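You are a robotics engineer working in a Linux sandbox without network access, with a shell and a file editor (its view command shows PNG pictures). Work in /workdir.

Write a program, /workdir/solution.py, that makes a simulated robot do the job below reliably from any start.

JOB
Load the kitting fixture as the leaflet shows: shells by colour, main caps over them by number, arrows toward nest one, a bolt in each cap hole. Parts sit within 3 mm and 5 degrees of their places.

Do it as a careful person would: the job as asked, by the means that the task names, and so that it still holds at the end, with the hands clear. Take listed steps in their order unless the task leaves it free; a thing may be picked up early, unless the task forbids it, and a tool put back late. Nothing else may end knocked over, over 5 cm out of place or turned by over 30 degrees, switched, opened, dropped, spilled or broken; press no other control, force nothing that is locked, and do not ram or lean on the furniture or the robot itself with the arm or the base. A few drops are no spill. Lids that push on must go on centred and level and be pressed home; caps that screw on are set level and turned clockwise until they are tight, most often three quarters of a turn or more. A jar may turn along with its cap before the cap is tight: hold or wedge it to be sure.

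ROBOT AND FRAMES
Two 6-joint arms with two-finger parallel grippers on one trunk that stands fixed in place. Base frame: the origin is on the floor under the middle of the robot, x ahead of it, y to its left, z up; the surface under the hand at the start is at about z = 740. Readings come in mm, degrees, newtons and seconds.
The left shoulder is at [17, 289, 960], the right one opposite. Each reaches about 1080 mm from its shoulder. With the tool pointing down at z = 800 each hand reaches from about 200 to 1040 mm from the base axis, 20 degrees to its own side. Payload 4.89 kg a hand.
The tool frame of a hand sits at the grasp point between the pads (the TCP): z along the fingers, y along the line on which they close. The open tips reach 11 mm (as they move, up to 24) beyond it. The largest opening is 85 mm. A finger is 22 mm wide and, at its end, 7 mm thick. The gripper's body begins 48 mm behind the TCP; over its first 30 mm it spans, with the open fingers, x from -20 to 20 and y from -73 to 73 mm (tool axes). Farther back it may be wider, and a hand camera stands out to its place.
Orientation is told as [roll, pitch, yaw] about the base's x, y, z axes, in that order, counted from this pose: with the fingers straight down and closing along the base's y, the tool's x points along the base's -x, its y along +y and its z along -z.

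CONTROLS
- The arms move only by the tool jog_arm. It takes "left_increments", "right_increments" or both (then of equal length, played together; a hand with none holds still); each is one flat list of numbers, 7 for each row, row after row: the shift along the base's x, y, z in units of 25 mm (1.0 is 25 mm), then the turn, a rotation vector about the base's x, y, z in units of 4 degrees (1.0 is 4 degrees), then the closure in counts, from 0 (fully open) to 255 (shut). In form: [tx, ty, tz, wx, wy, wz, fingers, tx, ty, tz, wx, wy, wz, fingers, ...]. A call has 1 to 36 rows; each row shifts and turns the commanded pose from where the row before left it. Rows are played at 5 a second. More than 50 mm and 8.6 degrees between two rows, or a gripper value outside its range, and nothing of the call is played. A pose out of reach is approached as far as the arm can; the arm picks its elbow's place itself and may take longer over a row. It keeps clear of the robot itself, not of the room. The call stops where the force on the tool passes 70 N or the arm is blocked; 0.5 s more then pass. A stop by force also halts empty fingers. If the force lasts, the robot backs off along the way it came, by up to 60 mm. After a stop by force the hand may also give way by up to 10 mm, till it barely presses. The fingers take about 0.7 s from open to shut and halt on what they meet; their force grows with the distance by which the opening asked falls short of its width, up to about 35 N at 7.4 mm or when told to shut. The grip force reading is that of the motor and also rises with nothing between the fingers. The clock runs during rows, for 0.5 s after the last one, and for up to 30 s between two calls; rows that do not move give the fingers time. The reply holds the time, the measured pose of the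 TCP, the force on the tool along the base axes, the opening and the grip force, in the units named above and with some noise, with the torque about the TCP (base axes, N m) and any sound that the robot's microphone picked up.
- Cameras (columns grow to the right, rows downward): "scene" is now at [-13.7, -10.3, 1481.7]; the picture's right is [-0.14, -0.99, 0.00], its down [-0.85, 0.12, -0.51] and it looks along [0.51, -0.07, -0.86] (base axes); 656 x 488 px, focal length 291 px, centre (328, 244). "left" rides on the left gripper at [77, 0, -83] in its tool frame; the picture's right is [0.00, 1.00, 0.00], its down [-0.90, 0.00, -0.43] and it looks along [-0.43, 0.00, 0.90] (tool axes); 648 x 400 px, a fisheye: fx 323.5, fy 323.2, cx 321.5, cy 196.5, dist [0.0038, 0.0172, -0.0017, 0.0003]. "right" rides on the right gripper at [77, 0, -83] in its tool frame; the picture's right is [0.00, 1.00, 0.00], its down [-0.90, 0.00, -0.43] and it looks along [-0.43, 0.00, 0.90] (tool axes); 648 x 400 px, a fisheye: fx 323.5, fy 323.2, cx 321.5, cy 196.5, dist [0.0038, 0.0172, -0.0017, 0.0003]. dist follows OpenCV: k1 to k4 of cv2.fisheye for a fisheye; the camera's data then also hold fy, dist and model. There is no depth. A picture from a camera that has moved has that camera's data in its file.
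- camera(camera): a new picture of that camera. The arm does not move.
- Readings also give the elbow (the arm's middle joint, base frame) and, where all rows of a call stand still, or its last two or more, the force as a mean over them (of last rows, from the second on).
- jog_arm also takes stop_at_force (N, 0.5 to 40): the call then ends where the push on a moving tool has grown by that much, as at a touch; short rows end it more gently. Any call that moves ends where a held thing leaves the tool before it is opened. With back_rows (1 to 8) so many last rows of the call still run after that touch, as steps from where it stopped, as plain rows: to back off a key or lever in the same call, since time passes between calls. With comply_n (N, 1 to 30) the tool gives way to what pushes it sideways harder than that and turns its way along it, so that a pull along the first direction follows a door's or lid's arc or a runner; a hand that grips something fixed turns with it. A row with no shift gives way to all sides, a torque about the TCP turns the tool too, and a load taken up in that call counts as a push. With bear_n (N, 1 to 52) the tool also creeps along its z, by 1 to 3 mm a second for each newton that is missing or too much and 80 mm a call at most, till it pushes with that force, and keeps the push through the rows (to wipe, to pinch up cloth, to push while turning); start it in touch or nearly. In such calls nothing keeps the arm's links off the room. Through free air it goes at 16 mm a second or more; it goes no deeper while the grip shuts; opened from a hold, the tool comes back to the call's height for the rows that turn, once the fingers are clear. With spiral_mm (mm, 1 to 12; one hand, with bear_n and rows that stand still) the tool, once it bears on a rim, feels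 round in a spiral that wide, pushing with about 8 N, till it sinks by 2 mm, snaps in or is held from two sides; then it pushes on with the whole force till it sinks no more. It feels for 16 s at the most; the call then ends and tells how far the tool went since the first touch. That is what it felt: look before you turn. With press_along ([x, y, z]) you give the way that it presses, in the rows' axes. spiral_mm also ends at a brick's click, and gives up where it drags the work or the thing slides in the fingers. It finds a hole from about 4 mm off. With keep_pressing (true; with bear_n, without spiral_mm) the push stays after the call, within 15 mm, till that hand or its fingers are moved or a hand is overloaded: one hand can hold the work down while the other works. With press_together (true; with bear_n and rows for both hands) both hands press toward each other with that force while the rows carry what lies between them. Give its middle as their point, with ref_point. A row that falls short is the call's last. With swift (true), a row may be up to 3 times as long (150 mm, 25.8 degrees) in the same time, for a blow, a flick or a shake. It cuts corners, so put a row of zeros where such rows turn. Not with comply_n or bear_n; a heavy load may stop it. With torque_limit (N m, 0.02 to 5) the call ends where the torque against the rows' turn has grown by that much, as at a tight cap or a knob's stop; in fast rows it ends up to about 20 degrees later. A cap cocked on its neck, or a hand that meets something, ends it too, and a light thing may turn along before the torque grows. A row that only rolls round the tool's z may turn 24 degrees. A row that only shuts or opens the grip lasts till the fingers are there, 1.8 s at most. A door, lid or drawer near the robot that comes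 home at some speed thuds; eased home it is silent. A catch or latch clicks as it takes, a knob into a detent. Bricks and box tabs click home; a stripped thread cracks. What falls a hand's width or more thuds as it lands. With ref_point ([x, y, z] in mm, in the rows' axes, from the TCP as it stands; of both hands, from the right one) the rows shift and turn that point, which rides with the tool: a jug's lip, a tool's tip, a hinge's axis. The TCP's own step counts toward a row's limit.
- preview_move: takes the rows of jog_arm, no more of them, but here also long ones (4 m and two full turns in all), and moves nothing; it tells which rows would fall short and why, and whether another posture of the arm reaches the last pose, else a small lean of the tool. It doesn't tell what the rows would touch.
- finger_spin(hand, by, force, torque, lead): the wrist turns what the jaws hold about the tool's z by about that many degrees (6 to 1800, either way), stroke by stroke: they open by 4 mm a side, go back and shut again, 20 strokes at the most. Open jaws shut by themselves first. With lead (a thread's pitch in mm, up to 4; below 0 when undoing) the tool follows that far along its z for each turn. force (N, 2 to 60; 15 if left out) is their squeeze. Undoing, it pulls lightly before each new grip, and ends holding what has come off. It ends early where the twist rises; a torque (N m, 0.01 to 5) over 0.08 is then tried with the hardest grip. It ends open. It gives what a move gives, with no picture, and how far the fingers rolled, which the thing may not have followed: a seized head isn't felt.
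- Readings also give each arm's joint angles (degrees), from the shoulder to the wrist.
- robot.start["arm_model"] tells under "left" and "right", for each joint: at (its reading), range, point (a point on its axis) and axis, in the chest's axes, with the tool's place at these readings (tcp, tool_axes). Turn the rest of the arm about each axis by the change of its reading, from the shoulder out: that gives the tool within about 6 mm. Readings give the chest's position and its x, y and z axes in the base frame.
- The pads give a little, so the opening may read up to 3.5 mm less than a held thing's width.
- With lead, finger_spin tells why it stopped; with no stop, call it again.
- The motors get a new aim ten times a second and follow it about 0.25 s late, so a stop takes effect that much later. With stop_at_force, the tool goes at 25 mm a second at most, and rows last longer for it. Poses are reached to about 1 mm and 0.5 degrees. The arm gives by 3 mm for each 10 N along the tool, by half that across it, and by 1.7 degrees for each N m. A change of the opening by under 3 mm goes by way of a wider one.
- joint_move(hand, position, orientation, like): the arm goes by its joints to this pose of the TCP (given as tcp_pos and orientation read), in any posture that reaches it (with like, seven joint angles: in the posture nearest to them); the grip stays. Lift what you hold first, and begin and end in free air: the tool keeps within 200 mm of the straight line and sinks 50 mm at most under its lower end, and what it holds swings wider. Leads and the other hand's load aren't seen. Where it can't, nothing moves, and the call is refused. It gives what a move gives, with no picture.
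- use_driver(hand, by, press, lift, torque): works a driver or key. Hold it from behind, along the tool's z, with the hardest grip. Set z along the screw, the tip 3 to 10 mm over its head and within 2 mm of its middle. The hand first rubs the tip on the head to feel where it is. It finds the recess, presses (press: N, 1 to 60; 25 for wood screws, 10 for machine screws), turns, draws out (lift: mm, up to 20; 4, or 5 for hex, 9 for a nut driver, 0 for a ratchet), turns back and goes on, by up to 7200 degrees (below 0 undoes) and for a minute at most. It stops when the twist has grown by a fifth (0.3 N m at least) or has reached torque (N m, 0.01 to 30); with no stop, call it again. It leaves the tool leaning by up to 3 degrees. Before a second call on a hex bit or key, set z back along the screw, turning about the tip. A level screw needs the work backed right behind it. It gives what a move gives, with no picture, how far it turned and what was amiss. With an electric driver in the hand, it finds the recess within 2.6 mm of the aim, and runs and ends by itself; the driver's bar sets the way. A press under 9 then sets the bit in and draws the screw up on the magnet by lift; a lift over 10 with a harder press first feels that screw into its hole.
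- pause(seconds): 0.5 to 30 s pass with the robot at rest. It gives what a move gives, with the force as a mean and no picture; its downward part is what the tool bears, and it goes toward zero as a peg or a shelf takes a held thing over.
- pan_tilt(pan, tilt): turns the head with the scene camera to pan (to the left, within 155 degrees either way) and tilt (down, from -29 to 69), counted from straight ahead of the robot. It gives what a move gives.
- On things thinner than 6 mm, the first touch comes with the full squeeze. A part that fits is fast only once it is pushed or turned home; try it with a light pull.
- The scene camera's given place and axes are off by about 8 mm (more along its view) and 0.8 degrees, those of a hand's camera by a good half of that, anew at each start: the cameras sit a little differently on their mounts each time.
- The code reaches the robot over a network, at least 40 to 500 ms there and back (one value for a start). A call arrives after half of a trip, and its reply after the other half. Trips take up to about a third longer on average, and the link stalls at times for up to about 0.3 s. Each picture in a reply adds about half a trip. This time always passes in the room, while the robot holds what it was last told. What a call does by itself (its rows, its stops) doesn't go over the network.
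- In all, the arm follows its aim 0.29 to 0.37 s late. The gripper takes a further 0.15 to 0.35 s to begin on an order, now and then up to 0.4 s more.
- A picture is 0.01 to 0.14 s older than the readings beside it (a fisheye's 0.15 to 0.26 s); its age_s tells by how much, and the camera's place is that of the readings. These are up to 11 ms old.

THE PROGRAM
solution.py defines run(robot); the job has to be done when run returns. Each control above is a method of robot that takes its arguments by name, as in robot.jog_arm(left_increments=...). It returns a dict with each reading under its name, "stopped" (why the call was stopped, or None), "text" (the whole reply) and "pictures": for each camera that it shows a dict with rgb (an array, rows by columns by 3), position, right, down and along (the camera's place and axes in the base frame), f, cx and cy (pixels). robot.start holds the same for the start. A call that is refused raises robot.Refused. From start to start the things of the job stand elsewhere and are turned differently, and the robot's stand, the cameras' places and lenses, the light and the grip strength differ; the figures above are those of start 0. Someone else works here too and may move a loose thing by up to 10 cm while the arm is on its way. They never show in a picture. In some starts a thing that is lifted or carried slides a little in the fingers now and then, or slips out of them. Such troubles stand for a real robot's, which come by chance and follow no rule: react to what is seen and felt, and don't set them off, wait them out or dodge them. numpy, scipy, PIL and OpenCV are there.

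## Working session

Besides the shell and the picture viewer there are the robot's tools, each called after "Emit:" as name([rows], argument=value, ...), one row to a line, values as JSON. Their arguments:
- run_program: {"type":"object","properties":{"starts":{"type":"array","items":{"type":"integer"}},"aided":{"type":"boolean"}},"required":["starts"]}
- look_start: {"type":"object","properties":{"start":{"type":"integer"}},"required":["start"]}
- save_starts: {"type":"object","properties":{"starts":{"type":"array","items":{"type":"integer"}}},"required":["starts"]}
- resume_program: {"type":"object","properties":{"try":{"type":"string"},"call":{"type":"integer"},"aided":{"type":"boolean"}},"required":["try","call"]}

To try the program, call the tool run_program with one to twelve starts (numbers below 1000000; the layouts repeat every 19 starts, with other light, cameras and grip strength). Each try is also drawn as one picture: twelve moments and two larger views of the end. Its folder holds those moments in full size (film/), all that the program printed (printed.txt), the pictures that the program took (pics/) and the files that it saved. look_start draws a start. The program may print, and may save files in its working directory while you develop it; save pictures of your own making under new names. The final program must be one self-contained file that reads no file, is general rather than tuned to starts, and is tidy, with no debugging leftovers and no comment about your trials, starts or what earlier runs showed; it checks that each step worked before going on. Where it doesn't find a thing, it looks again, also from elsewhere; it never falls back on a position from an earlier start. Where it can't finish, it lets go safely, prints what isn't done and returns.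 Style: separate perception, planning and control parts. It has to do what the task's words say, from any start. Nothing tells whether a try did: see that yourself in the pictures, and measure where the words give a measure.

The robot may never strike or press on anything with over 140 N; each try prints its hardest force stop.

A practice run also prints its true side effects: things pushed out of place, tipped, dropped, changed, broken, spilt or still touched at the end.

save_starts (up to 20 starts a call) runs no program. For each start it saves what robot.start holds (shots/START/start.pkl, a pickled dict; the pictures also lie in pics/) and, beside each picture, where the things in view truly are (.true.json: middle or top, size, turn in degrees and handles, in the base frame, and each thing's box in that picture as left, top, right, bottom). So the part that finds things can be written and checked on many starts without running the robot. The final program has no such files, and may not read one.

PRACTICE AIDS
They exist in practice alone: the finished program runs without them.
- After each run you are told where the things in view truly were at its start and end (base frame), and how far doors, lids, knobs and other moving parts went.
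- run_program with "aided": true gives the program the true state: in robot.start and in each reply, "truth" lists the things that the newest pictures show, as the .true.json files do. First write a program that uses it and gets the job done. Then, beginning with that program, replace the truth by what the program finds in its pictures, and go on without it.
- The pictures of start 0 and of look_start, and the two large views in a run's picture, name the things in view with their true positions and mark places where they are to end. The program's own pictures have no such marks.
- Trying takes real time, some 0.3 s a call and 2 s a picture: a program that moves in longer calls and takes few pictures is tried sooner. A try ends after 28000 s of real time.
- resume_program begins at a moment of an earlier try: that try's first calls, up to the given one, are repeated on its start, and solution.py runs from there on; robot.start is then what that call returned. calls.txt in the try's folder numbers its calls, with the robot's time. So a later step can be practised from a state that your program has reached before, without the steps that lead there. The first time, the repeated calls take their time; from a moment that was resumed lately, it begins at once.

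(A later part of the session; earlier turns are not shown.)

```bash
cd /workdir && cat src/p3_recognition.py
```

```text
# ======================================================================================
# Perception: finding the things
# ======================================================================================


class Sighting:
    """A pose found for a shape: the share of it that suits the pictures, the share that nothing
    else explains, and the pixels that it covers."""

    def __init__(self, views, shape, pose):
        gain, suited, self.area, whole = evidence(views, shape, pose[None], 1500)[:, 0]
        self.shown = self.area / (whole + 1)
        self.pose, self.suits, self.adds = pose, suited / (self.area + 1), gain / (self.area + 1)
        edges = [Edges(view, shape, pose, 3) for view in views]
        self.traced = sum(e.weights @ ramp(np.abs(e.errors(pose)), 2, 1) for e in edges) / (1 + sum(e.lengths.sum() for e in edges))

    @property
    def merit(self):
        return self.area * (self.adds + 0.5 * (self.traced - 0.4))

    @property
    def is_good(self):
        return self.area > 100 and self.suits > 0.6 and self.adds > 0


def prepare(views, world, without=None):
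    for view in views:
        view.expect(world.things(without), world)


def find_standing(views, shape, xs, ys, yaws):
    """The best place on a grid for a thing that stands upright on the bench."""
    x, y, yaw = (grid.ravel() for grid in np.meshgrid(xs, ys, yaws))
    guesses = frame(np.c_[x, y, np.full(len(x), BENCH_Z)], turn(np.outer(yaw, Z)))
    return Sighting(views, shape, climb(views, shape, guesses, np.array([14, 14, 0, 0, 0, 6]), rounds=16)[0])


def find_station(view, world):
    """Put the fixture, the bolt rack and the leaflet of the head's picture in the world; False if one is not seen."""
    fixture = fixture_shape([TINTED] * 5)
    found = find_standing([view], fixture, range(300, 850, 20), range(-350, 351, 16), range(-30, 31, 10))
    world.fixed = {"fixture": (fixture, found.pose, None)}
    x, y = found.pose[:2, 3]
    searches = [("rack", rack_shape(), None, (-250, 200), 600, range(-90, 90, 15)),
                ("leaflet", leaflet_shape(), ANY, (90, 300), 250, range(-30, 31, 10))]
    for name, shape, look, (near, far), aside, yaws in searches:
        if found.is_good:
            prepare([view], world)
            found = find_standing([view], shape, x + np.arange(near, far, 20), y + np.arange(-aside, aside, 20), yaws)
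            world.fixed[name] = (shape, refine([view], shape, found.pose, np.array([15, 15, 0, 0, 0, 5])), look)
    return found.is_good


def refine_fixed(views, world, name):
    """Improve the pose of the rack or the leaflet from the hands' pictures."""
    shape, pose, look = world.fixed.pop(name)
    prepare(views, world)
    spread = np.array([10, 10, 0, 0, 0, 2])
    pose = refine(views, shape, climb(views, shape, pose[None], spread, rounds=14)[0], spread)
    world.fixed[name] = (shape, pose, look)


def find_bench(views, world):
    """The corners of the bench's outline, from where its colour shows."""
    places = Terrain.places()[::4, ::4]
    points = np.concatenate([places, np.full(places.shape[:2] + (1,), BENCH_Z)], -1)
    green = np.zeros(places.shape[:2], np.uint8)
    for view in views:
        cells, inside = view.cells(view.project(points))
        green |= inside & (view.suits[BENCH].take(cells) > 0.6)
    green = cv2.morphologyEx(green, cv2.MORPH_OPEN, np.ones((5, 5), np.uint8))
    _, regions, measures, _ = cv2.connectedComponentsWithStats(cv2.dilate(green, np.ones((5, 5), np.uint8)))
    seen = places[(green > 0) & (regions == 1 + measures[1:, cv2.CC_STAT_AREA].argmax())]
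    local = (seen - world.fixture[:2, 3]) @ world.fixture[:2, :2]
    (near, right), (far, left) = np.percentile(local, (0.3, 99.7), axis=0)
    return rectangle(near - 4, far + 4, right - 4, left + 4) @ world.fixture[:2, :2].T + world.fixture[:2, 3]


def calibrate(views, world):
    """Fit the fixture's pose and the cameras' mounts together to the colour patches.

    Returns the pose, and the share of the patches' edges that it fits within a pixel.
    """
    shape, pose, _ = world.fixed["fixture"]
    patches, cameras = patches_shape([TINTED] * 5), list(dict.fromkeys(view.camera for view in views))
    edges = []
    for view in views:
        view.expect([], world)
        view.explained[:] = 0.5
        seen = climb([view], shape, pose[None], np.array([12, 12, 4, 0, 0, 1.5]), rounds=14)[0]
        view.expect([(shape, seen, None)], world)
        edges.append(Edges(view, patches, refine([view], patches, seen, np.array([5, 5, 5, 1, 1, 1])), 2))

    def adopt(values):
        for camera, own in zip(cameras, values[3:].reshape(-1, 9)):
            camera.mount, camera.shift = own[:6], own[6:]
        return pose @ frame((*values[:2], 0), turn(values[2] * Z))

    def errors_of(values):
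        fixture = adopt(values)
        return np.concatenate([e.errors(fixture) for e in edges])

    spread = np.r_[30, 30, 5, np.tile(np.repeat([5, 0.6, 0.6], 3), len(cameras))]
    values = np.zeros(len(spread))
    for tolerance in (40, 8, 2.5, 1):
        values = fit_edges(errors_of, values, spread, np.concatenate([e.weights for e in edges]), tolerance)
        if tolerance < 8:
            for view in views:
                view.expect([(shape, adopt(values), None)], world)
            edges = [Edges(view, patches, adopt(values), 2) for view in views]
    return adopt(values), np.mean(np.abs(errors_of(values)) < 1)


def fields(views, pose, half_sizes, step):
    """Each good view of a flat field in the x-y plane of a pose, with the pixels that it covers."""
    xs, ys = (np.arange(-half, half + 0.01, step) for half in half_sizes)
    corners = apply(pose, np.c_[rectangle(xs[0], xs[-1], ys[0], ys[-1]), np.zeros(4)])
    for view in views:
        if unit(view.pose[:3, 3] - pose[:3, 3]) @ pose[:3, 2] > 0.45 and view.shows(corners).all():
            yield view, view.patch(pose, xs, ys), cv2.contourArea(view.project(corners).astype(np.float32))


def balance_on_labels(views, fixture):
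    """Set each camera's white by the fixture's number labels."""
    for camera in {view.camera for view in views}:
        own = [view for view in views if view.camera is camera]
        whites = [np.percentile(patch, 70, axis=(0, 1)) for place in LABEL_PLACES
                  for _, patch, _ in fields(own, fixture @ frame(place), (9, 11), 1)]
        cast = np.median(whites, axis=0)
        camera.white = camera.white * cast / cast.mean()
        for view in own:
            view.balance()


def read_colours(views, fixture):
    """The colour of each nest's patch; None for one that is not clear."""
    colours = []
    for place in PATCH_PLACES:
        point = apply(fixture, place)
        votes = [view.suits[:TINTED].reshape(TINTED, -1)[:, view.cells(view.project(point))[0]]
                 for view in views if view.shows(point)]
        share = np.mean(votes, axis=0) if votes else np.zeros(TINTED)
        colours.append(int(share.argmax()) if share.max() > 0.5 else None)
    return colours


def glyph(patch):
    """A label's digit at a standard place and size, as a vector of length one."""
    light = patch.mean(2)
    paper, dark = np.percentile(light, (75, 4))
    ink = np.clip((paper - light) / (paper - dark + 0.02) - 0.25, 0, 0.75)
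    moments = cv2.moments(ink)
    mass = moments["m00"] + 1e-6
    scale = np.sqrt(moments["mu02"] / mass) / 6 + 1e-3
    warp = np.array([[scale, 0, moments["m10"] / mass - 12 * scale], [0, scale, moments["m01"] / mass - 14 * scale]])
    digit = cv2.warpAffine(ink, warp, (25, 29), flags=cv2.INTER_LINEAR | cv2.WARP_INVERSE_MAP)
    digit = cv2.GaussianBlur(digit, (0, 0), 1.0).ravel()
    return unit(digit - digit.mean())


def read_digits(views, fixture):
    """The nests' numbers as the fixture's labels show them, to compare the caps' numbers with."""
    found = [list(fields(views, fixture @ frame(place), (9.5, 10), 0.4)) for place in LABEL_PLACES]
    return np.array([unit(sum(glyph(patch) * area for _, patch, area in seen)) for seen in found])


def read_cap(views, world, pose):
    """A cap's pose with the arrow the right way round, and how well each number fits its labels.

    Both ways round fit the body alike. Labels that no view shows give no score.
    """
    xs, ys = np.meshgrid(np.arange(-9, 9.1, 0.5), np.arange(-10, 10.1, 0.5), indexing="ij")
    outline = CAP_ARROW.astype(np.float32)
    arrow = np.array([cv2.pointPolygonTest(outline, point, False) > 0 for point in zip(xs.ravel(), ys.ravel())])
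    pointing = unit(arrow * 1.0 - arrow[::-1])
    seen = fields(views, pose @ frame(58.4 * Z), (9, 10), 0.5)
    if sum(area * ramp(colour_measures(patch)[2], 0.1, 0.3).ravel() @ pointing for _, patch, area in seen) < 0:
        pose = pose @ frame(axes=turn(180 * Z))
    scores, total = np.zeros(5), 0
    for label in CAP_LABELS:
        for _, patch, area in fields(views, pose @ label, (5.4, 5.6), 0.25):
            if area > 120:
                scores, total = scores + area * (world.digits @ glyph(patch)), total + area
    return pose, scores / max(total, 1)


def resting(shape, axes, level=BENCH_Z):
    """Poses with given axes whose lowest point lies at a level, above the origin."""
    lowest = (axes[..., 2, :] @ shape.corners.T).min(-1)
    return frame(np.multiply.outer(level - lowest, Z), axes)


def settled(part, pose):
    """A pose that is nearly one of lying flat on the bench, made exactly so. A bolt, which is the
    same all round, gets the spin that puts its y level."""
    if part.kind is BOLT:
        axis = pose[:3, 2]
        level = unit(np.cross(Z, axis)) if angle_to(axis, Z) > 8 else swing(Z, axis) @ Y
        return frame(pose[:3, 3], np.array([np.cross(level, axis), level, axis]).T)
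    for rest in part.kind.rests:
        up = pose[:3, :3] @ rest[2]
        flat = resting(part.shape, swing(up, Z) @ pose[:3, :3])
        shift = apply(pose, part.shape.middle) - apply(flat, part.shape.middle)
        if angle_to(up, Z) < 5 and abs(shift[2]) < 3:
            return shifted(flat, shift * (1, 1, 0))
    return pose


def guesses_from(views, part, rng, count, anyhow):
    """Poses that put some point of a part on a pixel of its look that nothing known explains.

    It stands upright on the bench, or with `anyhow` lies in any way on anything.
    """
    shape, guesses = part.shape, []
    look = {SHELL: part.label, CAP: GREY, BOLT: BLACK}[part.kind]
    for view in views:
        odd = view.suits[look] - view.explained
        if anyhow and part.kind is SHELL:
            odd = np.maximum(odd, 0.6 * (view.suits[METAL] - view.explained))
        rows, columns = np.nonzero(cv2.erode(odd, np.ones((2, 2), np.uint8)) > 0.25)
        if len(rows):
            chosen = rng.choice(len(rows), count, p=odd[rows, columns] ** 3 / np.sum(odd[rows, columns] ** 3))
            rests = part.kind.rests[rng.integers(len(part.kind.rests), size=count) * anyhow]
            tipped = anyhow & (rng.random(count) < 0.6)
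            axes = turn(np.outer(rng.uniform(0, 360, count), Z)) @ rests
            axes = turn(rng.normal(size=(count, 3)) * 25 * tipped[:, None]) @ axes
            level = BENCH_Z + anyhow * rng.choice([0, 0, PLATE_TOP, NEST_FLOOR, RACK_TOP, 60], count)
            poses = resting(shape, axes, level)
            own = shape.points if anyhow else shape.points[shape.looks == look]
            points = np.einsum("nij,nj->ni", axes, own[rng.integers(len(own), size=count)]) + poses[:, :3, 3]
            hits = view.at_height(view.camera.rays[rows[chosen], columns[chosen]], points[:, 2])
            guesses.append(shifted(poses, hits - points))
    return np.concatenate(guesses) if guesses else np.zeros((0, 4, 4))


def find_upright(views, world, part):
    """The likeliest place of a part that stands upright on the bench, or None."""
    prepare(views, world, part)
    guesses = guesses_from(views, part, np.random.default_rng(0), 1500, False)
    guesses = guesses[(world.from_edge(guesses[:, :3, 3]) > 0) & (world.ground.at(guesses[:, :3, 3]) < BENCH_Z + 1)]
    if not len(guesses):
        return None
    spread = np.array([5, 5, 0, 0, 0, 12])
    found = [Sighting(views, part.shape, pose) for pose in climb(views, part.shape, guesses, spread)]
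    best = max(found, key=lambda sighting: sighting.is_good * sighting.merit)
    return Sighting(views, part.shape, refine(views, part.shape, best.pose, spread)) if best.is_good else None


def find_fallen(views, world, part, near, within):
    """The likeliest pose of a part that lies anyhow within a distance of a point, or None."""
    prepare(views, world, part)
    shape, terrain = part.shape, world.terrain(part)
    points = shape.points[shape.probes(120)[0]]

    def plausibility(poses):
        placed = apply(poses, points)
        sunk = ramp(terrain.at(placed, -2) - placed[..., 2], 2, 8).mean(1)
        afloat = np.maximum((placed[..., 2] - terrain.at(placed, 4)).min(1) - 3, 0)
        return np.exp(-6 * sunk) / (1 + (afloat / 6) ** 2)

    guesses = guesses_from(views, part, np.random.default_rng(len(views)), 12000, True)
    middles = apply(guesses, shape.middle[None])[:, 0]
    guesses = guesses[(np.linalg.norm((middles - near)[:, :2], axis=1) < within) & (world.from_edge(middles) > 0)]
    guesses = guesses[np.argsort(-plausibility(guesses), kind="stable")[:12000]]
    poses = np.zeros((0, 4, 4))
    if len(guesses):
        poses = climb(views, shape, guesses, np.array([6, 6, 5, 12, 12, 12]), np.eye(3), plausibility, 40, 14)
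        poses = climb(views, shape, poses, np.array([3, 3, 3, 12, 12, 12]), np.eye(3), plausibility, 4, 10)
    found = [Sighting(views, shape, refine(views, shape, pose, np.array([2, 2, 2, 4, 4, 4]))) for pose in poses]
    for seat in world.vacant(world.seats(part) + world.rack_holes() * (part.kind is BOLT), part):
        if views and np.linalg.norm((seat[:3, 3] - near)[:2]) < within:
            found.append(Sighting(views, shape, refine(views, shape, seat, np.array([1, 1, 0.3, 1, 1, 1]))))
    found = [sighting for sighting in found if sighting.is_good]
    return max(found, key=lambda sighting: sighting.merit, default=None)


def track(views, world, part, pose, spread):
    """Find a part again near a pose."""
    prepare(views, world, part)
    spread = np.asarray(spread, float)
    near = climb(views, part.shape, pose[None], spread, rounds=7)[0]
    return Sighting(views, part.shape, refine(views, part.shape, near, spread, expected=pose))


def fit_in_hand(view, shape, tool, start, expected):
    """The pads leave a part free only to slide along them and to turn about the line on which they close."""
    return refine([view], shape, start, np.array([3, 0.4, 3, 0.7, 8, 0.7]), tool[:3, :3], expected)


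def find_in_hand(view, world, part, tool, held):
    """How a part sits between the fingers, as a sighting in the base frame."""
    prepare([view], world, part)
    pivots = tool @ nudge(np.array([(0, 0, z, 0, tilt, 0) for z in (0, 6, 12) for tilt in range(-30, 31, 6)], float))
    slid = climb([view], part.shape, pivots @ held, np.array([3, 0, 3, 0, 5, 0]), tool[:3, :3], keep=5, rounds=8)[0]
    found = [Sighting([view], part.shape, fit_in_hand(view, part.shape, tool, start, tool @ held))
             for start in (tool @ held, slid)]
    return found[int(found[1].merit > found[0].merit + 0.02 * found[0].area)]
```

```bash
cd /workdir && cat src/p4_planning.py src/p5_control.py
```

```text
# ======================================================================================
# Planning: reach, grasps, places and paths
# ======================================================================================

FULLY_OPEN = 85
GREATEST_LEAN = 52
CAMERA_IN_TOOL = np.array([77.0, 0.0, -83.0])
CAMERA_SLANT = 25.5


def lean_of(tools):
    return angle_to(tools[..., :3, 2], -Z)


class Arm:
    """Where an arm can go, from the lengths of its links."""

    TOOL, WRIST, SIDEWAYS, SHORTEST, LONGEST, GREATEST_SPIN = 242.0, 100.0, 133.3, 163.0, 808.0, 170.0

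    def __init__(self, side, start):
        self.side, self.sign = side, 1 if side == "left" else -1
        self.shoulder = np.add(start["chest position"], start["arm_model"][side]["point"][0])
        self.parked = frame((450, 650 * self.sign, 1010), FINGERS_DOWN)

    def posture(self, tools):
        """How far the arm is stretched, and the angle of its last joint."""
        along, across = tools[..., :3, 2], tools[..., :3, 0]
        wrist = tools[..., :3, 3] - self.TOOL * along - self.shoulder
        out = np.maximum(np.linalg.norm(wrist[..., :2], axis=-1), self.SIDEWAYS)
        bearing = np.radians(heading(wrist)) + self.sign * np.arcsin(self.SIDEWAYS / out)
        sideways = np.stack([-np.sin(bearing), np.cos(bearing), 0 * bearing], -1)
        link = unit(np.cross(along, sideways))
        stretch = np.linalg.norm(wrist + self.sign * self.SIDEWAYS * sideways - self.WRIST * link, axis=-1)
        spin = np.arctan2((np.cross(link, across) * along).sum(-1), -(link * across).sum(-1))
        return stretch * (out > self.SIDEWAYS + 10), np.degrees(spin)

    def spans(self, tools):
        """Whether poses are neither too near, nor too far, nor up against the other arm's shoulder."""
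        stretch = self.posture(tools)[0]
        other = np.linalg.norm(tools[..., :2, 3] - self.shoulder[:2] * (1, -1), axis=-1)
        return (stretch > self.SHORTEST) & (stretch < self.LONGEST) & (other > 275)

    def strain(self, tools):
        """A cost for poses near the limits of the arm; endless for those beyond."""
        stretch, spin = self.posture(tools)
        cost = np.maximum(stretch - 740, 0) / 30 + np.maximum(190 - stretch, 0) / 15 + np.maximum(np.abs(spin) - 140, 0) / 30
        usable = self.spans(tools) & (np.abs(spin) < self.GREATEST_SPIN - 6) & (lean_of(tools) < GREATEST_LEAN)
        return np.where(usable, cost, np.inf)


class Grasps:
    """Ways to hold a shape: the tool's pose in the shape's frame, the width held, and a cost.

    A family of grasps closes along one direction on some points, from all round. Its spots say
    where on the pads a point may lie: how far off their middle and how far from their tips.
    """

    def __init__(self, shape, families):
        rows, body = [], shape.points[shape.probes(400)[0]]
        for closing, width, points, spots in families:
            reach, start = finger_reach(width), np.cross(closing, np.roll(closing, 1))
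            for (point, point_cost), (across, depth, spot_cost), angle, sign in product(
                    points, spots, range(0, 360, 15), (1, -1)):
                along = turn(angle * closing) @ start
                axes = np.array([np.cross(sign * closing, along), sign * closing, along]).T
                tool = frame(point + axes @ (-across, 0, depth - reach), axes)
                x, y, z = np.abs(apply(inverse(tool), body) + 100 * Z).T - np.array([[0], [0], [100]])
                if z.min() > -44 and np.all(y[(x < 12.5) & (z < reach + 1)] < width / 2 + 1.5):
                    rows.append((tool, width, point_cost + spot_cost))
        self.tools, self.widths, self.costs = (np.array(column) for column in zip(*rows))

    def spun(self, spins):
        """Add the same grasps turned about the shape's z."""
        self.tools = (frame(axes=turn(np.outer(spins, Z)))[:, None] @ self.tools).reshape(-1, 4, 4)
        self.widths, self.costs = np.tile(self.widths, len(spins)), np.tile(self.costs, len(spins))
        return self


@cache
def grasps_of(kind):
    corners = [(7, 4, 3), (-7, 4, 3)]
    if kind is SHELL:
        on_arch = [(25.2 * turn(angle * Y) @ Z, abs(angle) / 15) for angle in (0, 35, -35, 65, -65)]
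        return Grasps(shell_shape(RED), [(Y, 19, on_arch, [(0, 13, 0), (0, 7, 1.5), *corners]),
                                         (X, 52, [(4 * Z, 6)], [(0, 8, 0), (0, 4, 1), *corners])])
    if kind is CAP:
        flanks = [((0, 0, 40), 0)] + [((x, 0, 26), 5) for x in (-42, 42)]
        ends = [((x, 0, HOLE_TOP / 2), 6) for x in (-42, 42)]
        spots = [(0, 16, 0), (0, 9, 1.5), (5, 6, 4), (-5, 6, 4)]
        return Grasps(cap_shape(), [(Y, 24, flanks, spots), (Z, 49, ends, spots)])
    head = (Y, 18, [(87.5 * Z, 0)], [(0, 17, 0), (0, 4, 2), *corners])
    shank = (Y, 9, [(54 * Z, 6), (42 * Z, 8)], [(0, 10, 0), (0, 4, 1), *corners])
    return Grasps(bolt_shape(), [head, shank]).spun(range(0, 180, 30))


class Transfer:
    """A plan to take a part with an arm and to put it down at a pose."""

    def __init__(self, arm, pick, grasp, width, opening):
        self.arm, self.pick, self.grasp, self.width, self.opening = arm, pick, grasp, width, opening

    def aim_at(self, part):
        """Follow the part to where it is now. On a bolt, which is round, the hand keeps its side."""
        if part.kind is BOLT:
            was = self.pick @ inverse(self.grasp)
            self.grasp = frame(axes=part.pose[:3, :3].T @ swing(was[:3, 2], part.pose[:3, 2]) @ was[:3, :3]) @ self.grasp
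        self.pick = part.pose @ self.grasp


class Release:
    """Where a held part is to end, how far over that it is let go, and how wide the fingers open."""

    def __init__(self, seat, fall, opening, entry):
        self.seat, self.fall, self.opening, self.entry = seat, fall, opening, entry

    def tool(self, held, rise=0):
        return shifted(self.seat @ inverse(held), (self.fall + rise) * Z)


class Planner:
    def __init__(self, world, arms):
        self.world, self.arms = world, arms

    # ---- where to look from

    def viewpoint(self, arm, target, azimuth, slant, distance):
        """A free tool pose whose camera looks at a target, from as near the wished side as can be; or None."""
        terrain = self.world.terrain()
        for farther, aside, steeper in product((0, 40, 90), (0, 25, -25), (0, 20, -20)):
            axes = turn((azimuth + aside) * Z) @ turn((CAMERA_SLANT - slant + steeper) * Y) @ FINGERS_DOWN
            sight = axes @ turn(-CAMERA_SLANT * Y) @ Z
            tool = frame(target - (distance + farther) * sight - axes @ CAMERA_IN_TOOL, axes)
            if arm.strain(tool) < 2 and terrain.clearance(tool, hand_points(FULLY_OPEN), 10) > 30:
                return tool
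        return None

    # ---- how to hold a part and where to put it

    @staticmethod
    def finger_room(tools, widths, terrain, allowed):
        """For each tool pose, the widest useful opening at which the hand is free once it is raised
        by no more than is allowed (0 if there is none), and that rise."""
        openings, rises = np.zeros(len(tools), int), np.zeros(len(tools))
        for width, play in product(np.unique(widths), (20, 10)):
            open_to = int(min(width + play, FULLY_OPEN))
            chosen = np.flatnonzero((widths == width) & (openings == 0))
            room = np.minimum(terrain.clearance(tools[chosen], hand_points(open_to), 2 + play // 10),
                              terrain.clearance(tools[chosen], hand_points(int(width)), -2))
            free = room + allowed >= 1
            openings[chosen[free]], rises[chosen[free]] = open_to, np.maximum(1 - room[free], 0)
        return openings, rises

    def free_spots(self, part, near):
        """A few places on the bench with room all round, within the reach of both arms."""
        places = Terrain.places()
        taken = (self.world.terrain(part).heights > BENCH_Z + 1) | (self.world.inland < 20)
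        room = np.minimum(cv2.distanceTransform(np.uint8(~taken), cv2.DIST_L2, 3) * Terrain.CELL, 85)[::5, ::5]
        places = places[::5, ::5]
        tools = frame(np.concatenate([places, np.full(places.shape[:2] + (1,), BENCH_Z + 60)], -1), FINGERS_DOWN)
        merit = room - np.linalg.norm(places - near[:2], axis=-1) / 40 - sum(20 * ~arm.spans(tools) for arm in self.arms)
        spots = []
        while len(spots) < 4 and merit.max() > 0:
            best = np.unravel_index(merit.argmax(), merit.shape)
            if room[best] > part.shape.radius + 5:
                spots.append(places[best])
            merit[np.linalg.norm(places - places[best], axis=-1) < 110] = -1
        return spots

    def destinations(self, part, near):
        """Sets of poses to bring a part to, the most useful first: its seats, then places from which
        it is easier to seat. Each comes with costs, the fall allowed and the height of entry."""
        kind, world = part.kind, self.world
        spins = frame(axes=turn(np.outer(kind.spins, Z)))
        for seats in [world.seats(part)] + ([world.rack_holes()] if kind is BOLT else []):
            seats = world.vacant(seats, part)
            if seats:
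                poses = (np.array(seats)[:, None] @ spins).reshape(-1, 4, 4)
                yield poses, np.repeat(np.arange(len(seats)), len(spins)), kind.may_fall[0], kind.entry
        spots, yaws = self.free_spots(part, near), turn(np.outer(range(0, 360, 30), Z))
        for rests in (kind.rests[:1], kind.rests[1:3]):
            if len(rests) and spots:
                axes = (yaws[:, None, None] @ rests[:, None] @ spins[:, :3, :3]).reshape(-1, 3, 3)
                poses = resting(part.shape, axes)
                poses = shifted(poses, -apply(poses, part.shape.middle[None])[:, 0] * (1, 1, 0))
                poses = np.concatenate([shifted(poses, (*spot, 0)) for spot in spots])
                yield poses, np.repeat(np.arange(len(spots)), len(axes)), kind.may_fall[1], 10

    def releases(self, part, destination, holds, terrain):
        """Pairs of a hold and a release at a destination, cheapest first.

        A hold is an arm, the tool's pose now or at the pick, the grasp, its width and a cost.
        """
        seats, seat_costs, may_fall, entry = destination
        costs = np.zeros((len(holds), len(seats)))
        for row, (arm, pick, grasp, _, cost) in zip(costs, holds):
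            tools = seats @ grasp
            turned = np.abs(arm.posture(tools)[1] - arm.posture(pick)[1])
            row[:] = (cost + seat_costs + arm.strain(tools) + arm.strain(shifted(tools, 70 * Z)) + turned / 200
                      + (lean_of(tools) / 13) ** 2 + np.abs(heading(-tools[:, :3, 0])) / 100)
        order = np.argsort(costs, axis=None, kind="stable")[:min(np.isfinite(costs).sum(), 4000)]
        for at in range(0, len(order), 50):
            rows, columns = np.unravel_index(order[at:at + 50], costs.shape)
            tools = seats[columns] @ np.array([holds[row][2] for row in rows])
            openings, falls = self.finger_room(tools, np.array([holds[row][3] for row in rows]), terrain, may_fall)
            for i in np.flatnonzero(openings):
                yield rows[i], Release(seats[columns[i]], falls[i], openings[i], max(entry - falls[i], 0))

    def transfers(self, part, tools_now, busy_arm):
        """For each kind of destination, the ways to get a part there: pairs of a transfer and a release."""
        terrain, grasps = self.world.terrain(part), grasps_of(part.kind)
        picks = part.pose @ grasps.tools
        askew = np.abs(90 - angle_to(picks[:, :3, 1], Z))
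        chosen = np.flatnonzero((lean_of(picks) < GREATEST_LEAN) & (askew < 40))
        openings = self.finger_room(picks[chosen], grasps.widths[chosen], terrain, 0)[0]
        holds, plans = [], []
        for arm, (i, opening) in product(self.arms, zip(chosen, openings)):
            pick, width = picks[i], grasps.widths[i]
            cost = grasps.costs[i] + (lean_of(pick) / 16) ** 2 + (askew[i] / 20) ** 2 + 3 * (opening < width + 20)
            cost += arm.strain(pick) + arm.strain(shifted(pick, 70 * Z)) + 1.5 * (arm is not busy_arm)
            if opening and np.isfinite(cost):
                cost += abs(arm.posture(pick)[1] - arm.posture(tools_now[arm.side])[1]) / 300
                holds.append((arm, pick, grasps.tools[i], width, cost))
                plans.append(Transfer(arm, pick, grasps.tools[i], width, opening))
        for destination in self.destinations(part, part.pose[:3, 3]):
            yield ((plans[row], release) for row, release in self.releases(part, destination, holds, terrain))

    def releases_of_held(self, part, arm, tool, held, width):
        """For each kind of destination, the ways to put down a part as it is held."""
        terrain, hold = self.world.terrain(part), (arm, tool, inverse(held), width, 0)
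        for destination in self.destinations(part, tool[:3, 3]):
            yield (release for _, release in self.releases(part, destination, [hold], terrain))

    # ---- how to get there

    def corners(self, arm, start, end, terrain, load_radius):
        """The corners of the cheapest way over the bench. It keeps off tall things, and a load stays
        over the bare bench as long as it can, where a fall would do least harm."""
        places = Terrain.places()[2::5, 2::5]
        heights = terrain.heights.reshape(len(places), 5, -1, 5).max((1, 3)) - BENCH_Z

        def within(radius):
            return cv2.dilate(heights, cv2.getStructuringElement(cv2.MORPH_ELLIPSE, (2 * int(radius / 10) + 1,) * 2))

        def spanned(height):
            return arm.spans(frame(np.dstack([places, 0 * heights + BENCH_Z + height]), FINGERS_DOWN))

        tolls = 1 + 20.0 * (within(100) > 145) + 30.0 * ~spanned(170)
        if load_radius:
            tolls += within(load_radius + 12) / 12 + 3 * ~spanned(60) + 5 * ramp(self.world.from_edge(places), 110, 30)
        nodes = np.vstack([start[:2], end[:2], places[::5, ::5][(spanned(170) & (self.world.from_edge(places) > 0))[::5, ::5]]])
        nodes = nodes[np.linalg.norm(nodes - start[:2], axis=1) + np.linalg.norm(nodes - end[:2], axis=1)
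                      < np.linalg.norm(start[:2] - end[:2]) + 450].astype(np.float32)
        shares = np.linspace(0.01, 0.99, 40, dtype=np.float32)[:, None]
        rows, columns = Terrain.cells(nodes[:, None, None] * (1 - shares) + nodes[None, :, None] * shares)
        costs = tolls[rows // 5, columns // 5].mean(-1) * np.linalg.norm(nodes[:, None] - nodes, axis=-1) + 40
        following, way = dijkstra(costs, indices=1, return_predecessors=True)[1], [0]
        while way[-1] != 1:
            way.append(following[way[-1]])
        return np.vstack([start[:2], nodes[way[1:-1]], end[:2]])

    def path(self, arm, start, end, gap, load=None, room=30):
        """Tool poses from one pose to another with `room` under the hand and its load; None if the arm
        cannot follow. The load is given as points in the tool frame."""
        terrain, body = self.world.terrain(), hand_points(*gap)
        lowest = BENCH_Z + 150 if load is None else 0
        radius = 0 if load is None else np.ptp(load @ end[:2, :3].T, axis=0).max() / 2
        body = body if load is None else np.vstack([body, load])
        corners = self.corners(arm, start[:3, 3], end[:3, 3], terrain, radius)
        marks = np.r_[0, np.cumsum(np.linalg.norm(np.diff(corners, axis=0), axis=1) + 1e-3)]
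        leans = [turn_of(swing(-Z, pose[:3, 2])) for pose in (start, end)]
        yaws = [heading(-(turn(-lean) @ pose[:3, 0])) for lean, pose in zip(leans, (start, end))]
        short = wrapped(yaws[1] - yaws[0])
        for yaw in (short, short - 360 * np.sign(short)):
            count = int(max(marks[-1] / 8, (abs(yaw) + np.linalg.norm(leans[1] - leans[0])) / 3)) + 2
            along = np.linspace(0, marks[-1], count)
            share = ramp(along, 0, max(marks[-1] - 120, 0.6 * marks[-1]))[:, None]
            axes = turn(leans[0] + share * (leans[1] - leans[0])) @ turn((yaws[0] + share * yaw) * Z) @ FINGERS_DOWN
            poses = frame(np.c_[np.interp(along, marks, corners[:, 0]), np.interp(along, marks, corners[:, 1]), 0 * along], axes)
            heights = np.maximum(room - terrain.clearance(poses, body, 8), min(lowest, max(start[2, 3], end[2, 3])))
            heights[[0, -1]] = np.maximum(heights[[0, -1]], (start[2, 3], end[2, 3]))
            for _ in range(12):
                heights += 15 * (arm.posture(shifted(poses, np.outer(heights, Z)))[0] < arm.SHORTEST)
            slack = np.maximum(np.abs(along[:, None] - along) - 20, 0)
            poses = shifted(poses, np.outer((heights - 0.8 * slack).max(1), Z))
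            stretch, spin = arm.posture(poses)
            if np.abs(spin).max() < arm.GREATEST_SPIN + 3 and stretch.min() > arm.SHORTEST - 5 and stretch.max() < arm.LONGEST + 5:
                return [*poses, end]
        return None


# ======================================================================================
# Control: moving the arms and taking pictures
# ======================================================================================


class Setback(Exception):
    """A step did not work; it can be tried again."""


class Slipped(Setback):
    """What the hand held has left it."""


class GiveUp(Exception):
    """The job cannot be finished."""


def in_steps(start, poses, step, degrees=8.0):
    """The fewest poses that follow a path closely and lie no farther apart than one row may."""
    dense = [start]
    for pose in poses:
        first = dense[-1]
        change = np.r_[pose[:3, 3] - first[:3, 3], turn_of(pose[:3, :3] @ first[:3, :3].T)]
        count = int(max(np.linalg.norm(change[:3]) / step, np.linalg.norm(change[3:]) / degrees)) + 1
        dense += [frame(first[:3, 3] + change[:3] * k / count, turn(change[3:] * k / count) @ first[:3, :3])
                  for k in range(1, count + 1)]
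    kept = [0]
    for i in range(2, len(dense)):
        distance, angle = apart(dense[kept[-1]], dense[i])
        passed = np.array([pose[:3, 3] for pose in dense[kept[-1]:i + 1]]) - dense[kept[-1]][:3, 3]
        if distance > step or angle > degrees or np.linalg.norm(np.cross(passed, unit(passed[-1])), axis=1).max() > 2:
            kept.append(i - 1)
    return [dense[i] for i in kept[1:]] + [dense[-1]]


def rows_for(start, poses, closure):
    rows = []
    for before, pose in zip([start, *poses], poses):
        rows.append([*(pose[:3, 3] - before[:3, 3]) / 25, *turn_of(pose[:3, :3] @ before[:3, :3].T) / 4, closure])
    return rows


class Rig:
    """The robot, with its latest readings."""

    def __init__(self, robot):
        self.robot, self.readings = robot, robot.start
        self.cameras = {name: Camera() for name in ("left", "right", "scene")}
        self.hands = {side: Hand(self, Arm(side, robot.start)) for side in ("left", "right")}

    def picture(self, name):
        picture = self.robot.camera(camera=name)["pictures"][name]
        grippers = [(gripper_shape(3 * round(hand.gap / 3)), hand.tool, None) for hand in self.hands.values()]
        return View(picture, self.cameras[name], grippers)

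    def turn_head(self, pan, tilt):
        self.readings = self.robot.pan_tilt(pan=float(pan), tilt=float(tilt))


class Hand:
    """One arm with its gripper. Every move is counted from the measured pose, so errors do not add up."""

    def __init__(self, rig, arm):
        self.rig, self.arm, self.side = rig, arm, arm.side
        self.opening, self.held_width = FULLY_OPEN, None

    @property
    def tool(self):
        angles = self.rig.readings[f"{self.side}_orientation"]
        axes = Rotation.from_euler("xyz", angles, degrees=True).as_matrix() @ FINGERS_DOWN
        return frame(self.rig.readings[f"{self.side}_tcp_pos"] + self.rig.cameras[self.side].shift, axes)

    @property
    def gap(self):
        return self.rig.readings[f"{self.side}_finger_gap"]

    @property
    def closure(self):
        return (FULLY_OPEN - self.opening) * 3

    def increments(self, rows):
        return {f"{self.side}_increments": [float(value) for row in rows for value in row]}

    def play(self, rows, **options):
        """Play rows; True if they ended at the touch that was asked for."""
        for at in range(0, len(rows), 36):
            reply = self.rig.readings = self.rig.robot.jog_arm(**self.increments(rows[at:at + 36]), **options)
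            stopped = reply["stopped"] or ""
            if self.held_width and ("left the tool" in stopped or self.gap < max(self.held_width - 7, 3)):
                self.held_width = None
                raise Slipped("it slipped out of the fingers")
            if stopped and options:
                return True
            if stopped or any("out of reach" in key for key in reply):
                raise Setback(f"the {self.side} arm stopped: {stopped or 'out of reach'}")
        return False

    def rest(self, count):
        return [[0] * 6 + [self.closure]] * count

    def follow(self, poses, step=45, **options):
        """Move along poses, waiting at sharp corners so that they are not cut."""
        rows = []
        for row in rows_for(self.tool, in_steps(self.tool, poses, step), self.closure):
            last, this = np.array((rows or [row])[-1][:3]), np.array(row[:3])
            if min(np.linalg.norm(last), np.linalg.norm(this)) > 0.1 and angle_to(unit(last), unit(this)) > 65:
                rows += self.rest(1)
            rows.append(row)
        return self.play(rows + self.rest(2), **options)

    def can_follow(self, poses):
        """Ask the robot whether it could go along poses."""
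        for step in (60, 100, 160, 400):
            chosen = np.flatnonzero(np.diff(np.cumsum([max(distance, 2.5 * angle) for distance, angle in map(
                apart, [self.tool, *poses], poses)]) // step, append=np.inf))
            if len(chosen) <= 36:
                break
        try:
            reply = self.rig.robot.preview_move(**self.increments(rows_for(self.tool, [poses[i] for i in chosen], self.closure)))
        except self.rig.robot.Refused:
            return False
        return "fall short" not in reply["text"]

    def settle_at(self, pose, tolerance=0.5):
        """Go to a pose nearby and correct until the hand is there."""
        for _ in range(4):
            error = self.tool[:3, 3] - pose[:3, 3]
            if np.linalg.norm(error * (1, 1, 0.3)) < tolerance and apart(self.tool, pose)[1] < tolerance:
                break
            self.follow([pose], 25)

    def feel_to(self, pose, force):
        """Go slowly to a pose, or until something is touched; how far short the hand ends."""
        self.follow([pose], 5, stop_at_force=force)
        return np.linalg.norm(self.tool[:3, 3] - pose[:3, 3])

    def feel_for_hole(self, direction):
        self.play(self.rest(2), bear_n=6, spiral_mm=4, press_along=[float(value) for value in direction])

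    def set_fingers(self, opening):
        self.opening, self.held_width = opening, None
        self.play(self.rest(5))

    def close_on(self, width):
        """Shut the fingers; True if they hold something of about this width."""
        self.set_fingers(0)
        self.held_width = width if max(width - 6, 3) < self.gap < width + 6 else None
        return self.held_width is not None
```

```bash
cd /workdir && cat src/p6_job.py
```

```text
# ======================================================================================
# The job
# ======================================================================================

# Views as (azimuth, slant, distance); those for calibration with a place along the row of patches.
CALIBRATION_VIEWS = [(150, (0, 25, 220)), (150, (-80, 30, 190)), (50, (-130, 15, 210)), (50, (-60, 5, 130)),
                     (-40, (0, 20, 400)), (-130, (20, 45, 190)), (-130, (75, 25, 170))]
WIDE_VIEWS = [(0, 15, 340), (-80, 30, 320), (80, 30, 320)]
CLOSE_VIEWS = [(0, 25, 200), (-100, 30, 200), (100, 30, 200), (180, 20, 200)]


def middle_of(part, pose=None):
    return apply(part.pose if pose is None else pose, part.shape.middle)


class Job:
    ATTEMPTS = 14

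    def __init__(self, robot):
        self.rig, self.world = Rig(robot), World()
        self.planner = Planner(self.world, [hand.arm for hand in self.rig.hands.values()])
        self.hand = self.rig.hands["left"]
        self.attempts = {}
        self.in_hand = self.held = self.misreading = None

    # ---- getting about

    def path_to(self, hand, pose, opening=FULLY_OPEN):
        return self.planner.path(hand.arm, hand.tool, pose, (int(hand.opening), int(opening)))

    def park(self, hand):
        if apart(hand.tool, hand.arm.parked)[0] > 10:
            path = self.path_to(hand, hand.arm.parked)
            hand.follow(path or [shifted(hand.tool, 100 * Z), hand.arm.parked])

    def use(self, arm):
        """Work with this arm from now on; the other one gets out of its way."""
        if arm is not self.hand.arm:
            self.park(self.hand)
            self.hand = self.rig.hands[arm.side]

    def travel(self, pose, opening=FULLY_OPEN):
        """Take the empty hand to a pose; False if the arm cannot."""
        path = self.path_to(self.hand, pose, opening)
        if path is None or not self.hand.can_follow(path):
            return False
        self.hand.opening = opening
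        self.hand.follow(path)
        return True

    def look(self):
        """A picture from the working hand. It tells how a held part sits in the fingers now; parts that
        are plainly not where they were count as lost."""
        view = self.rig.picture(self.hand.side)
        if self.in_hand:
            seen = find_in_hand(view, self.world, self.in_hand, self.hand.tool, self.held @ self.misreading)
            if seen.is_good:
                self.held = inverse(self.hand.tool) @ seen.pose @ inverse(self.misreading)
            view.grippers.append((self.in_hand.shape, self.hand.tool @ self.held, ANY))
        prepare([view], self.world)
        for part in self.world.parts:
            if part.pose is not None and np.linalg.norm(middle_of(part) - view.pose[:3, 3]) < 380:
                seen = Sighting([view], part.shape, part.pose)
                if seen.area > 500 and seen.shown > 0.6 and seen.suits < 0.35:
                    part.lose()
        return view

    def look_at(self, target, wishes, enough=None, arms=None):
        """Pictures of a point from the wished sides, as far as the hands can get there."""
        views = []
        for arm in arms or sorted(self.planner.arms, key=lambda arm: arm is not self.hand.arm):
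            for wish in wishes:
                pose = self.planner.viewpoint(arm, np.asarray(target, float), *wish)
                if pose is not None and len(views) < (enough or len(wishes)):
                    self.use(arm)
                    if self.travel(pose):
                        views.append(self.look())
            if len(views) >= min(2, enough or len(wishes)):
                break
        return views

    # ---- learning the station

    def clear_the_view(self):
        for hand in self.rig.hands.values():
            high = max(hand.tool[2, 3], 1060)
            over_park = frame((*hand.arm.parked[:2, 3], high), FINGERS_DOWN)
            hand.follow([shifted(hand.tool, (high - hand.tool[2, 3]) * Z), over_park, hand.arm.parked])

    def locate_station(self):
        pan, tilt = self.rig.readings["head pan, tilt"]
        for aside, up in ((0, 0), (0, 10), (20, 0), (-20, 0)):
            if aside or up:
                self.rig.turn_head(pan + aside, tilt - up)
            view = self.rig.picture("scene")
            if find_station(view, self.world):
                self.world.set_bench(find_bench([view], self.world))
                return view
        raise GiveUp("the fixture, the bolt rack and the leaflet were not all found")

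    def calibrate_cameras(self):
        """Look at the fixture's patches from many sides with each hand."""
        world, views = self.world, []
        for aside in (0, 40):
            for arm, (along, wish) in product(self.planner.arms[::-1], CALIBRATION_VIEWS):
                target = apply(world.fixture, (-80, arm.sign * (along + aside), PLATE_TOP))
                views += self.look_at(target, [wish], arms=[arm])
            pose, share = calibrate(views, world)
            balance_on_labels(views, pose)
            world.fixed["fixture"] = (world.fixed["fixture"][0], pose, None)
            prepare(views, world)
            world.colours = read_colours(views, pose)
            if share > 0.75 and None not in world.colours:
                world.fixed["fixture"] = (fixture_shape(world.colours), pose, None)
                world.digits = read_digits(views, pose)
                return
        raise GiveUp("the fixture's patches could not be made out")

    def survey(self, azimuth=0):
        """Pictures from high up that together show the work area."""
        views, distance = [], 400
        places = [(60, 470), (-140, 420), (-150, 130), (40, 0), (-150, -130), (-60, -380)]
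        for x, y in places if self.hand.side == "left" else places[::-1]:
            arms = sorted(self.planner.arms, key=lambda arm: -arm.sign * (y + 1))
            views += self.look_at(apply(self.world.fixture, (x, y, 0)), [(azimuth, 20, distance)], arms=arms)
        return views

    def find_parts(self, scene):
        world, views = self.world, self.survey()
        for name in ("rack", "leaflet"):
            refine_fixed(views, world, name)
        world.set_bench(find_bench([scene, *views], world))
        cap, bolt = cap_shape(), bolt_shape()
        world.parts = [Part(SHELL, shell_shape(colour), colour) for colour in world.colours]
        world.parts += [Part(CAP, cap) for _ in NEST_Y] + [Part(BOLT, bolt) for _ in RACK_HOLES]
        for part, hole in zip(world.of_kind(BOLT), world.rack_holes()):
            part.pose = settled(part, hole)
        for azimuth in (70, -70, None):
            for part in world.parts:
                if part.pose is None:
                    seen = find_upright(views, world, part)
                    part.pose = settled(part, seen.pose) if seen else None
            if azimuth is None or all(part.pose is not None for part in world.parts):
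                break
            views = self.survey(azimuth)
        for part in world.parts:
            if part.pose is None:
                part.lose(world.fixture[:3, 3])
                self.find(part)

    def number_caps(self):
        """Read each cap from close by, again from other sides until the numbers are clear."""
        caps = self.world.of_kind(CAP)
        scores, views, unclear = np.zeros((5, 5)), [[] for _ in caps], range(5)
        for first in range(3):
            for i in unclear:
                if caps[i].pose is None:
                    self.find(caps[i])
                wishes = [(azimuth, 15, 170) for azimuth in np.roll((0, -90, 90), first)]
                views[i] = views[i][-1:] + self.look_at(middle_of(caps[i]), wishes, enough=1)
                if self.confirm(caps[i], views[i], (4, 4, 0.5, 0.5, 0.5, 5)):
                    caps[i].pose, scores[i] = read_cap(views[i], self.world, caps[i].pose)
            numbers = linear_sum_assignment(-scores)[1]
            unclear = [i for i in range(5) if scores[i].argmax() != numbers[i] or scores[i].max() < 0.6]
            if not unclear:
                break
        if len(unclear) > 1:
            raise GiveUp("the caps' numbers could not be read")
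        for cap, number in zip(caps, numbers):
            cap.label = int(number) + 1

    # ---- keeping track of the parts

    def confirm(self, part, views, spread):
        """Update a part's pose from pictures; if it is not about where it was, it is lost."""
        if part.pose is not None and views:
            free = (1, 1, 0, 0, 0, 1) if part.lies_flat else np.ones(6)
            seen = track(views, self.world, part, part.pose, np.multiply(spread, free))
            if seen.is_good:
                part.pose = settled(part, seen.pose)
                return True
            part.lose()
        return False

    def find(self, part):
        """Search for a lost part: first round where it was, then all over the bench."""
        centre = np.array([*part.last_seen[:2], BENCH_Z + 25])
        searches = [(lambda: self.look_at(centre, WIDE_VIEWS), 260), (lambda: self.look_at(centre, CLOSE_VIEWS), 150),
                    (self.survey, 2000), (lambda: self.survey(70) + self.survey(-70), 2000)]
        for pictures, within in searches:
            seen = find_fallen(pictures(), self.world, part, centre, within)
            if seen:
                near = middle_of(part, seen.pose)
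                views = self.look_at(near, CLOSE_VIEWS, enough=3)
                seen = find_fallen(views, self.world, part, near, 60)
            if seen:
                part.pose = settled(part, seen.pose)
                self.check_number(part, views)
                return
        raise GiveUp(f"the {part} was not found")

    def check_number(self, part, views):
        """Turn a cap's pose by its arrow, and trade numbers with another cap if its labels clearly say so."""
        if part.kind is CAP:
            part.pose, scores = read_cap(views, self.world, part.pose)
            number = int(scores.argmax()) + 1
            if part.label and scores.max() > max(0.75, scores[part.label - 1] + 0.15):
                other = next(cap for cap in self.world.of_kind(CAP) if cap.label == number)
                other.label, part.label = part.label, number

    # ---- picking up

    def choose_transfer(self, part):
        """The cheapest way to take a part to its seat, or a step nearer, that the arm can follow."""
        tools = {side: hand.tool for side, hand in self.rig.hands.items()}
        for options in self.planner.transfers(part, tools, self.hand.arm):
            refused = []
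            for plan, release in islice(options, 400):
                place = release.tool(inverse(plan.grasp))
                if len(refused) < 8 and not any(arm is plan.arm and max(*apart(pick, plan.pick), *apart(end, place)) < 12
                                                for arm, pick, end in refused):
                    self.use(plan.arm)
                    there = self.path_to(self.hand, self.over(part, plan, 45), plan.opening)
                    onward = self.planner.path(plan.arm, plan.pick, shifted(place, 70 * Z), (int(plan.width),))
                    if there and onward and self.hand.can_follow([*there, plan.pick]) \
                            and self.hand.can_follow([*there, *onward, place]):
                        return plan
                    refused.append((plan.arm, plan.pick, place))
        return None

    @staticmethod
    def over(part, plan, room):
        """The pose on the way down to a pick at which the finger tips are `room` over the part."""
        closing = plan.pick[:3, 1]
        depth = apply(part.pose, part.shape.corners)[:, 2].max() - apply(plan.pick, hand_points(plan.opening))[:, 2].min()
        return shifted(plan.pick, unit(Z - closing[2] * closing) * (min(depth, 70) + room))

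    def pick_up(self, part):
        """Go over a part, see exactly where it is, and close the fingers on it."""
        plan = self.choose_transfer(part)
        if plan is None:
            raise Setback("no way to grip it was found")
        hand = self.hand
        if not self.travel(self.over(part, plan, 45), plan.opening):
            raise Setback("the arm cannot get over it")
        view = self.look()
        if not self.confirm(part, [view], (3, 3, 0.7, 2, 2, 5)):
            raise Setback("it is not where it was")
        before = part.pose
        self.check_number(part, [view])
        if apart(before, part.pose)[1] > 90:
            raise Setback("its arrow points the other way")
        plan.aim_at(part)
        hand.settle_at(self.over(part, plan, 6), 1)
        if hand.feel_to(plan.pick, 10) > 4:
            part.lose()
            raise Setback("the fingers met something on the way down")
        view = self.look()
        if not self.confirm(part, [view], (2, 2, 0.3, 1, 1, 3)):
            raise Setback("it is no longer between the fingers")
        self.misreading = inverse(part.pose) @ fit_in_hand(view, part.shape, hand.tool, part.pose, part.pose)
        plan.aim_at(part)
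        error = inverse(hand.tool) @ plan.pick
        if np.linalg.norm(error[:3, 3]) > 5:
            raise Setback("it has moved")
        if not hand.close_on(plan.width):
            part.lose()
            raise Setback("the fingers did not get hold of it")
        self.held = nudge(np.r_[error[:3, 3] * (1, 0, 1), turn_of(error[:3, :3]) * Y]) @ inverse(plan.grasp)
        self.in_hand = part
        part.lose()

    # ---- putting down

    def choose_release(self, part):
        """Where to put the held part, and the path to a pose just over that."""
        hand = self.hand
        load = apply(self.held, part.shape.solid[::4])
        room = 14 + 60 * any(p.pose is None for p in self.world.parts if p is not part)
        for options in self.planner.releases_of_held(part, hand.arm, hand.tool, self.held, hand.held_width):
            for release in islice(options, 0, 24, 2):
                path = self.planner.path(hand.arm, hand.tool, release.tool(self.held, release.entry), (int(hand.gap),), load, room)
                if path and hand.can_follow([*path, release.tool(self.held)]):
                    return release, path[:-1]
        raise Setback("no place to put it down can be reached")

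    def carry(self, part):
        """Carry the part to just over its place, checking the hold before the last stretch and at the end."""
        hand = self.hand
        release, path = self.choose_release(part)
        far = [i for i, pose in enumerate(path) if np.linalg.norm(pose[:2, 3] - path[-1][:2, 3]) > 150]
        hand.follow(path[:max(far, default=0) + 1], 25)
        self.look()
        for _ in range(3):
            release, path = self.choose_release(part)
            hand.follow(path, 25)
            view = self.look()
            error = release.tool(self.held) @ inverse(hand.tool)
            if np.linalg.norm((apply(error, hand.tool[:3, 3]) - hand.tool[:3, 3])[:2]) < 8 > apart(frame(), error)[1]:
                break
        if part.kind is BOLT:
            self.aim_at_hole(release, view)
        return release

    def aim_at_hole(self, release, view):
        """Measure the cap under a bolt once more, in the picture that shows the bolt over it."""
        for cap in self.world.of_kind(CAP):
            if self.world.is_seated(cap) and apart(cap.pose, release.seat)[0] < HOLE_X + 5:
                seen = track([view], self.world, cap, cap.pose, (0.7, 0.7, 0.1, 0.2, 0.2, 0.5))
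                if seen.is_good:
                    mouth = apply(inverse(cap.pose) @ release.seat, HOLE_TOP * Z)
                    release.seat = shifted(release.seat, (apply(seen.pose, mouth) - apply(cap.pose, mouth)) * (1, 1, 0))

    def put_down(self, part):
        """Lower the held part until it is home, let go, and see where it is."""
        hand, push = self.hand, part.kind.push
        for attempt in range(4):
            release = self.carry(part)
            hand.settle_at(release.tool(self.held, release.entry))
            short = hand.feel_to(release.tool(self.held, -1), push)
            if short > 3.5 and release.entry > 10:
                hand.feel_for_hole(-Z)
                short = hand.feel_to(release.tool(self.held, -1), push)
            if short <= 3.5 + (20 - min(release.fall, 20)) * (part.kind is BOLT):
                break
        else:
            raise Setback("it does not go into its place")
        hand.set_fingers(release.opening)
        self.in_hand, part.pose = None, release.seat
        self.back_off()
        if not (self.confirm(part, [self.look()], (2, 2, 0.3, 3, 3, 3)) and sits_at(part, release.seat)):
            part.lose(middle_of(part, release.seat))

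    def back_off(self):
        rise = min(70, BENCH_Z + 220 - self.hand.tool[2, 3])
        if rise > 0:
            self.hand.follow([shifted(self.hand.tool, rise * Z)], 25)

    def let_go_safely(self):
        """Lower what the hand still holds where it is until it touches, and open."""
        if self.hand.held_width:
            pose = self.hand.tool @ self.held
            fall = self.world.terrain().clearance(pose, self.in_hand.shape.corners, 0)
            self.hand.feel_to(shifted(self.hand.tool, -(fall + 3) * Z), 6)
            self.hand.set_fingers(min(self.hand.gap + 15, FULLY_OPEN))

    def recover(self):
        """After a setback, end with an empty hand that is clear of everything."""
        for step in (self.let_go_safely, self.note_drop, self.back_off):
            with suppress(Setback):
                step()

    def note_drop(self):
        if self.in_hand:
            self.in_hand.lose(middle_of(self.in_hand, self.hand.tool @ self.held))
            self.in_hand = None
        elif self.hand.opening == 0:
            self.hand.set_fingers(min(self.hand.gap + 15, FULLY_OPEN))

    # ---- the order of the work

    def next_part(self):
        """A lost part, else the next in the leaflet's order; of one kind, those that lie about come first."""
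        world = self.world
        lost = [part for part in world.parts if part.pose is None]
        if lost:
            return lost[0]
        for kind in (SHELL, CAP, BOLT):
            waiting = [part for part in world.of_kind(kind) if not world.is_seated(part)]
            if waiting:
                return min(waiting, key=lambda part: (part not in self.attempts, -part.label if kind is CAP else 0))
        return None

    def all_in_place(self):
        """A last look at each nest."""
        for index in range(len(NEST_Y)):
            target = apply(self.world.nest(index), 55 * Z)
            views = self.look_at(target, [(azimuth, 30, 210) for azimuth in (40, -40, 0)], enough=1)
            for part in self.world.in_nest(index):
                if part.kind is not SHELL:
                    self.confirm(part, views, (1, 1, 0.3, 1.5, 1.5, 1.5))
        return self.next_part() is None

    def load(self):
        for _ in range(3):
            while (part := self.next_part()) is not None:
                self.attempts[part] = self.attempts.get(part, 0) + 1
                if self.attempts[part] > self.ATTEMPTS:
                    raise GiveUp(f"the {part} could not be put in place")
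                try:
                    if part.pose is None:
                        self.find(part)
                    else:
                        self.pick_up(part)
                        self.put_down(part)
                except Setback as setback:
                    print(f"{part}: {setback}")
                    self.recover()
            if self.all_in_place():
                return

    def report(self):
        undone = [str(part) for part in self.world.parts if not self.world.is_seated(part)]
        if undone or not self.world.parts:
            print("Not in place:", ", ".join(undone) or "any part")
        else:
            print("The fixture is loaded.")

    def run(self):
        try:
            self.clear_the_view()
            scene = self.locate_station()
            self.calibrate_cameras()
            self.find_parts(scene)
            self.number_caps()
            self.load()
        except (GiveUp, Setback) as reason:
            print(f"Stopped: {reason}")
            self.recover()
        with suppress(Setback):
            self.park(self.hand)
        self.report()


def run(robot):
    Job(robot).run()
```

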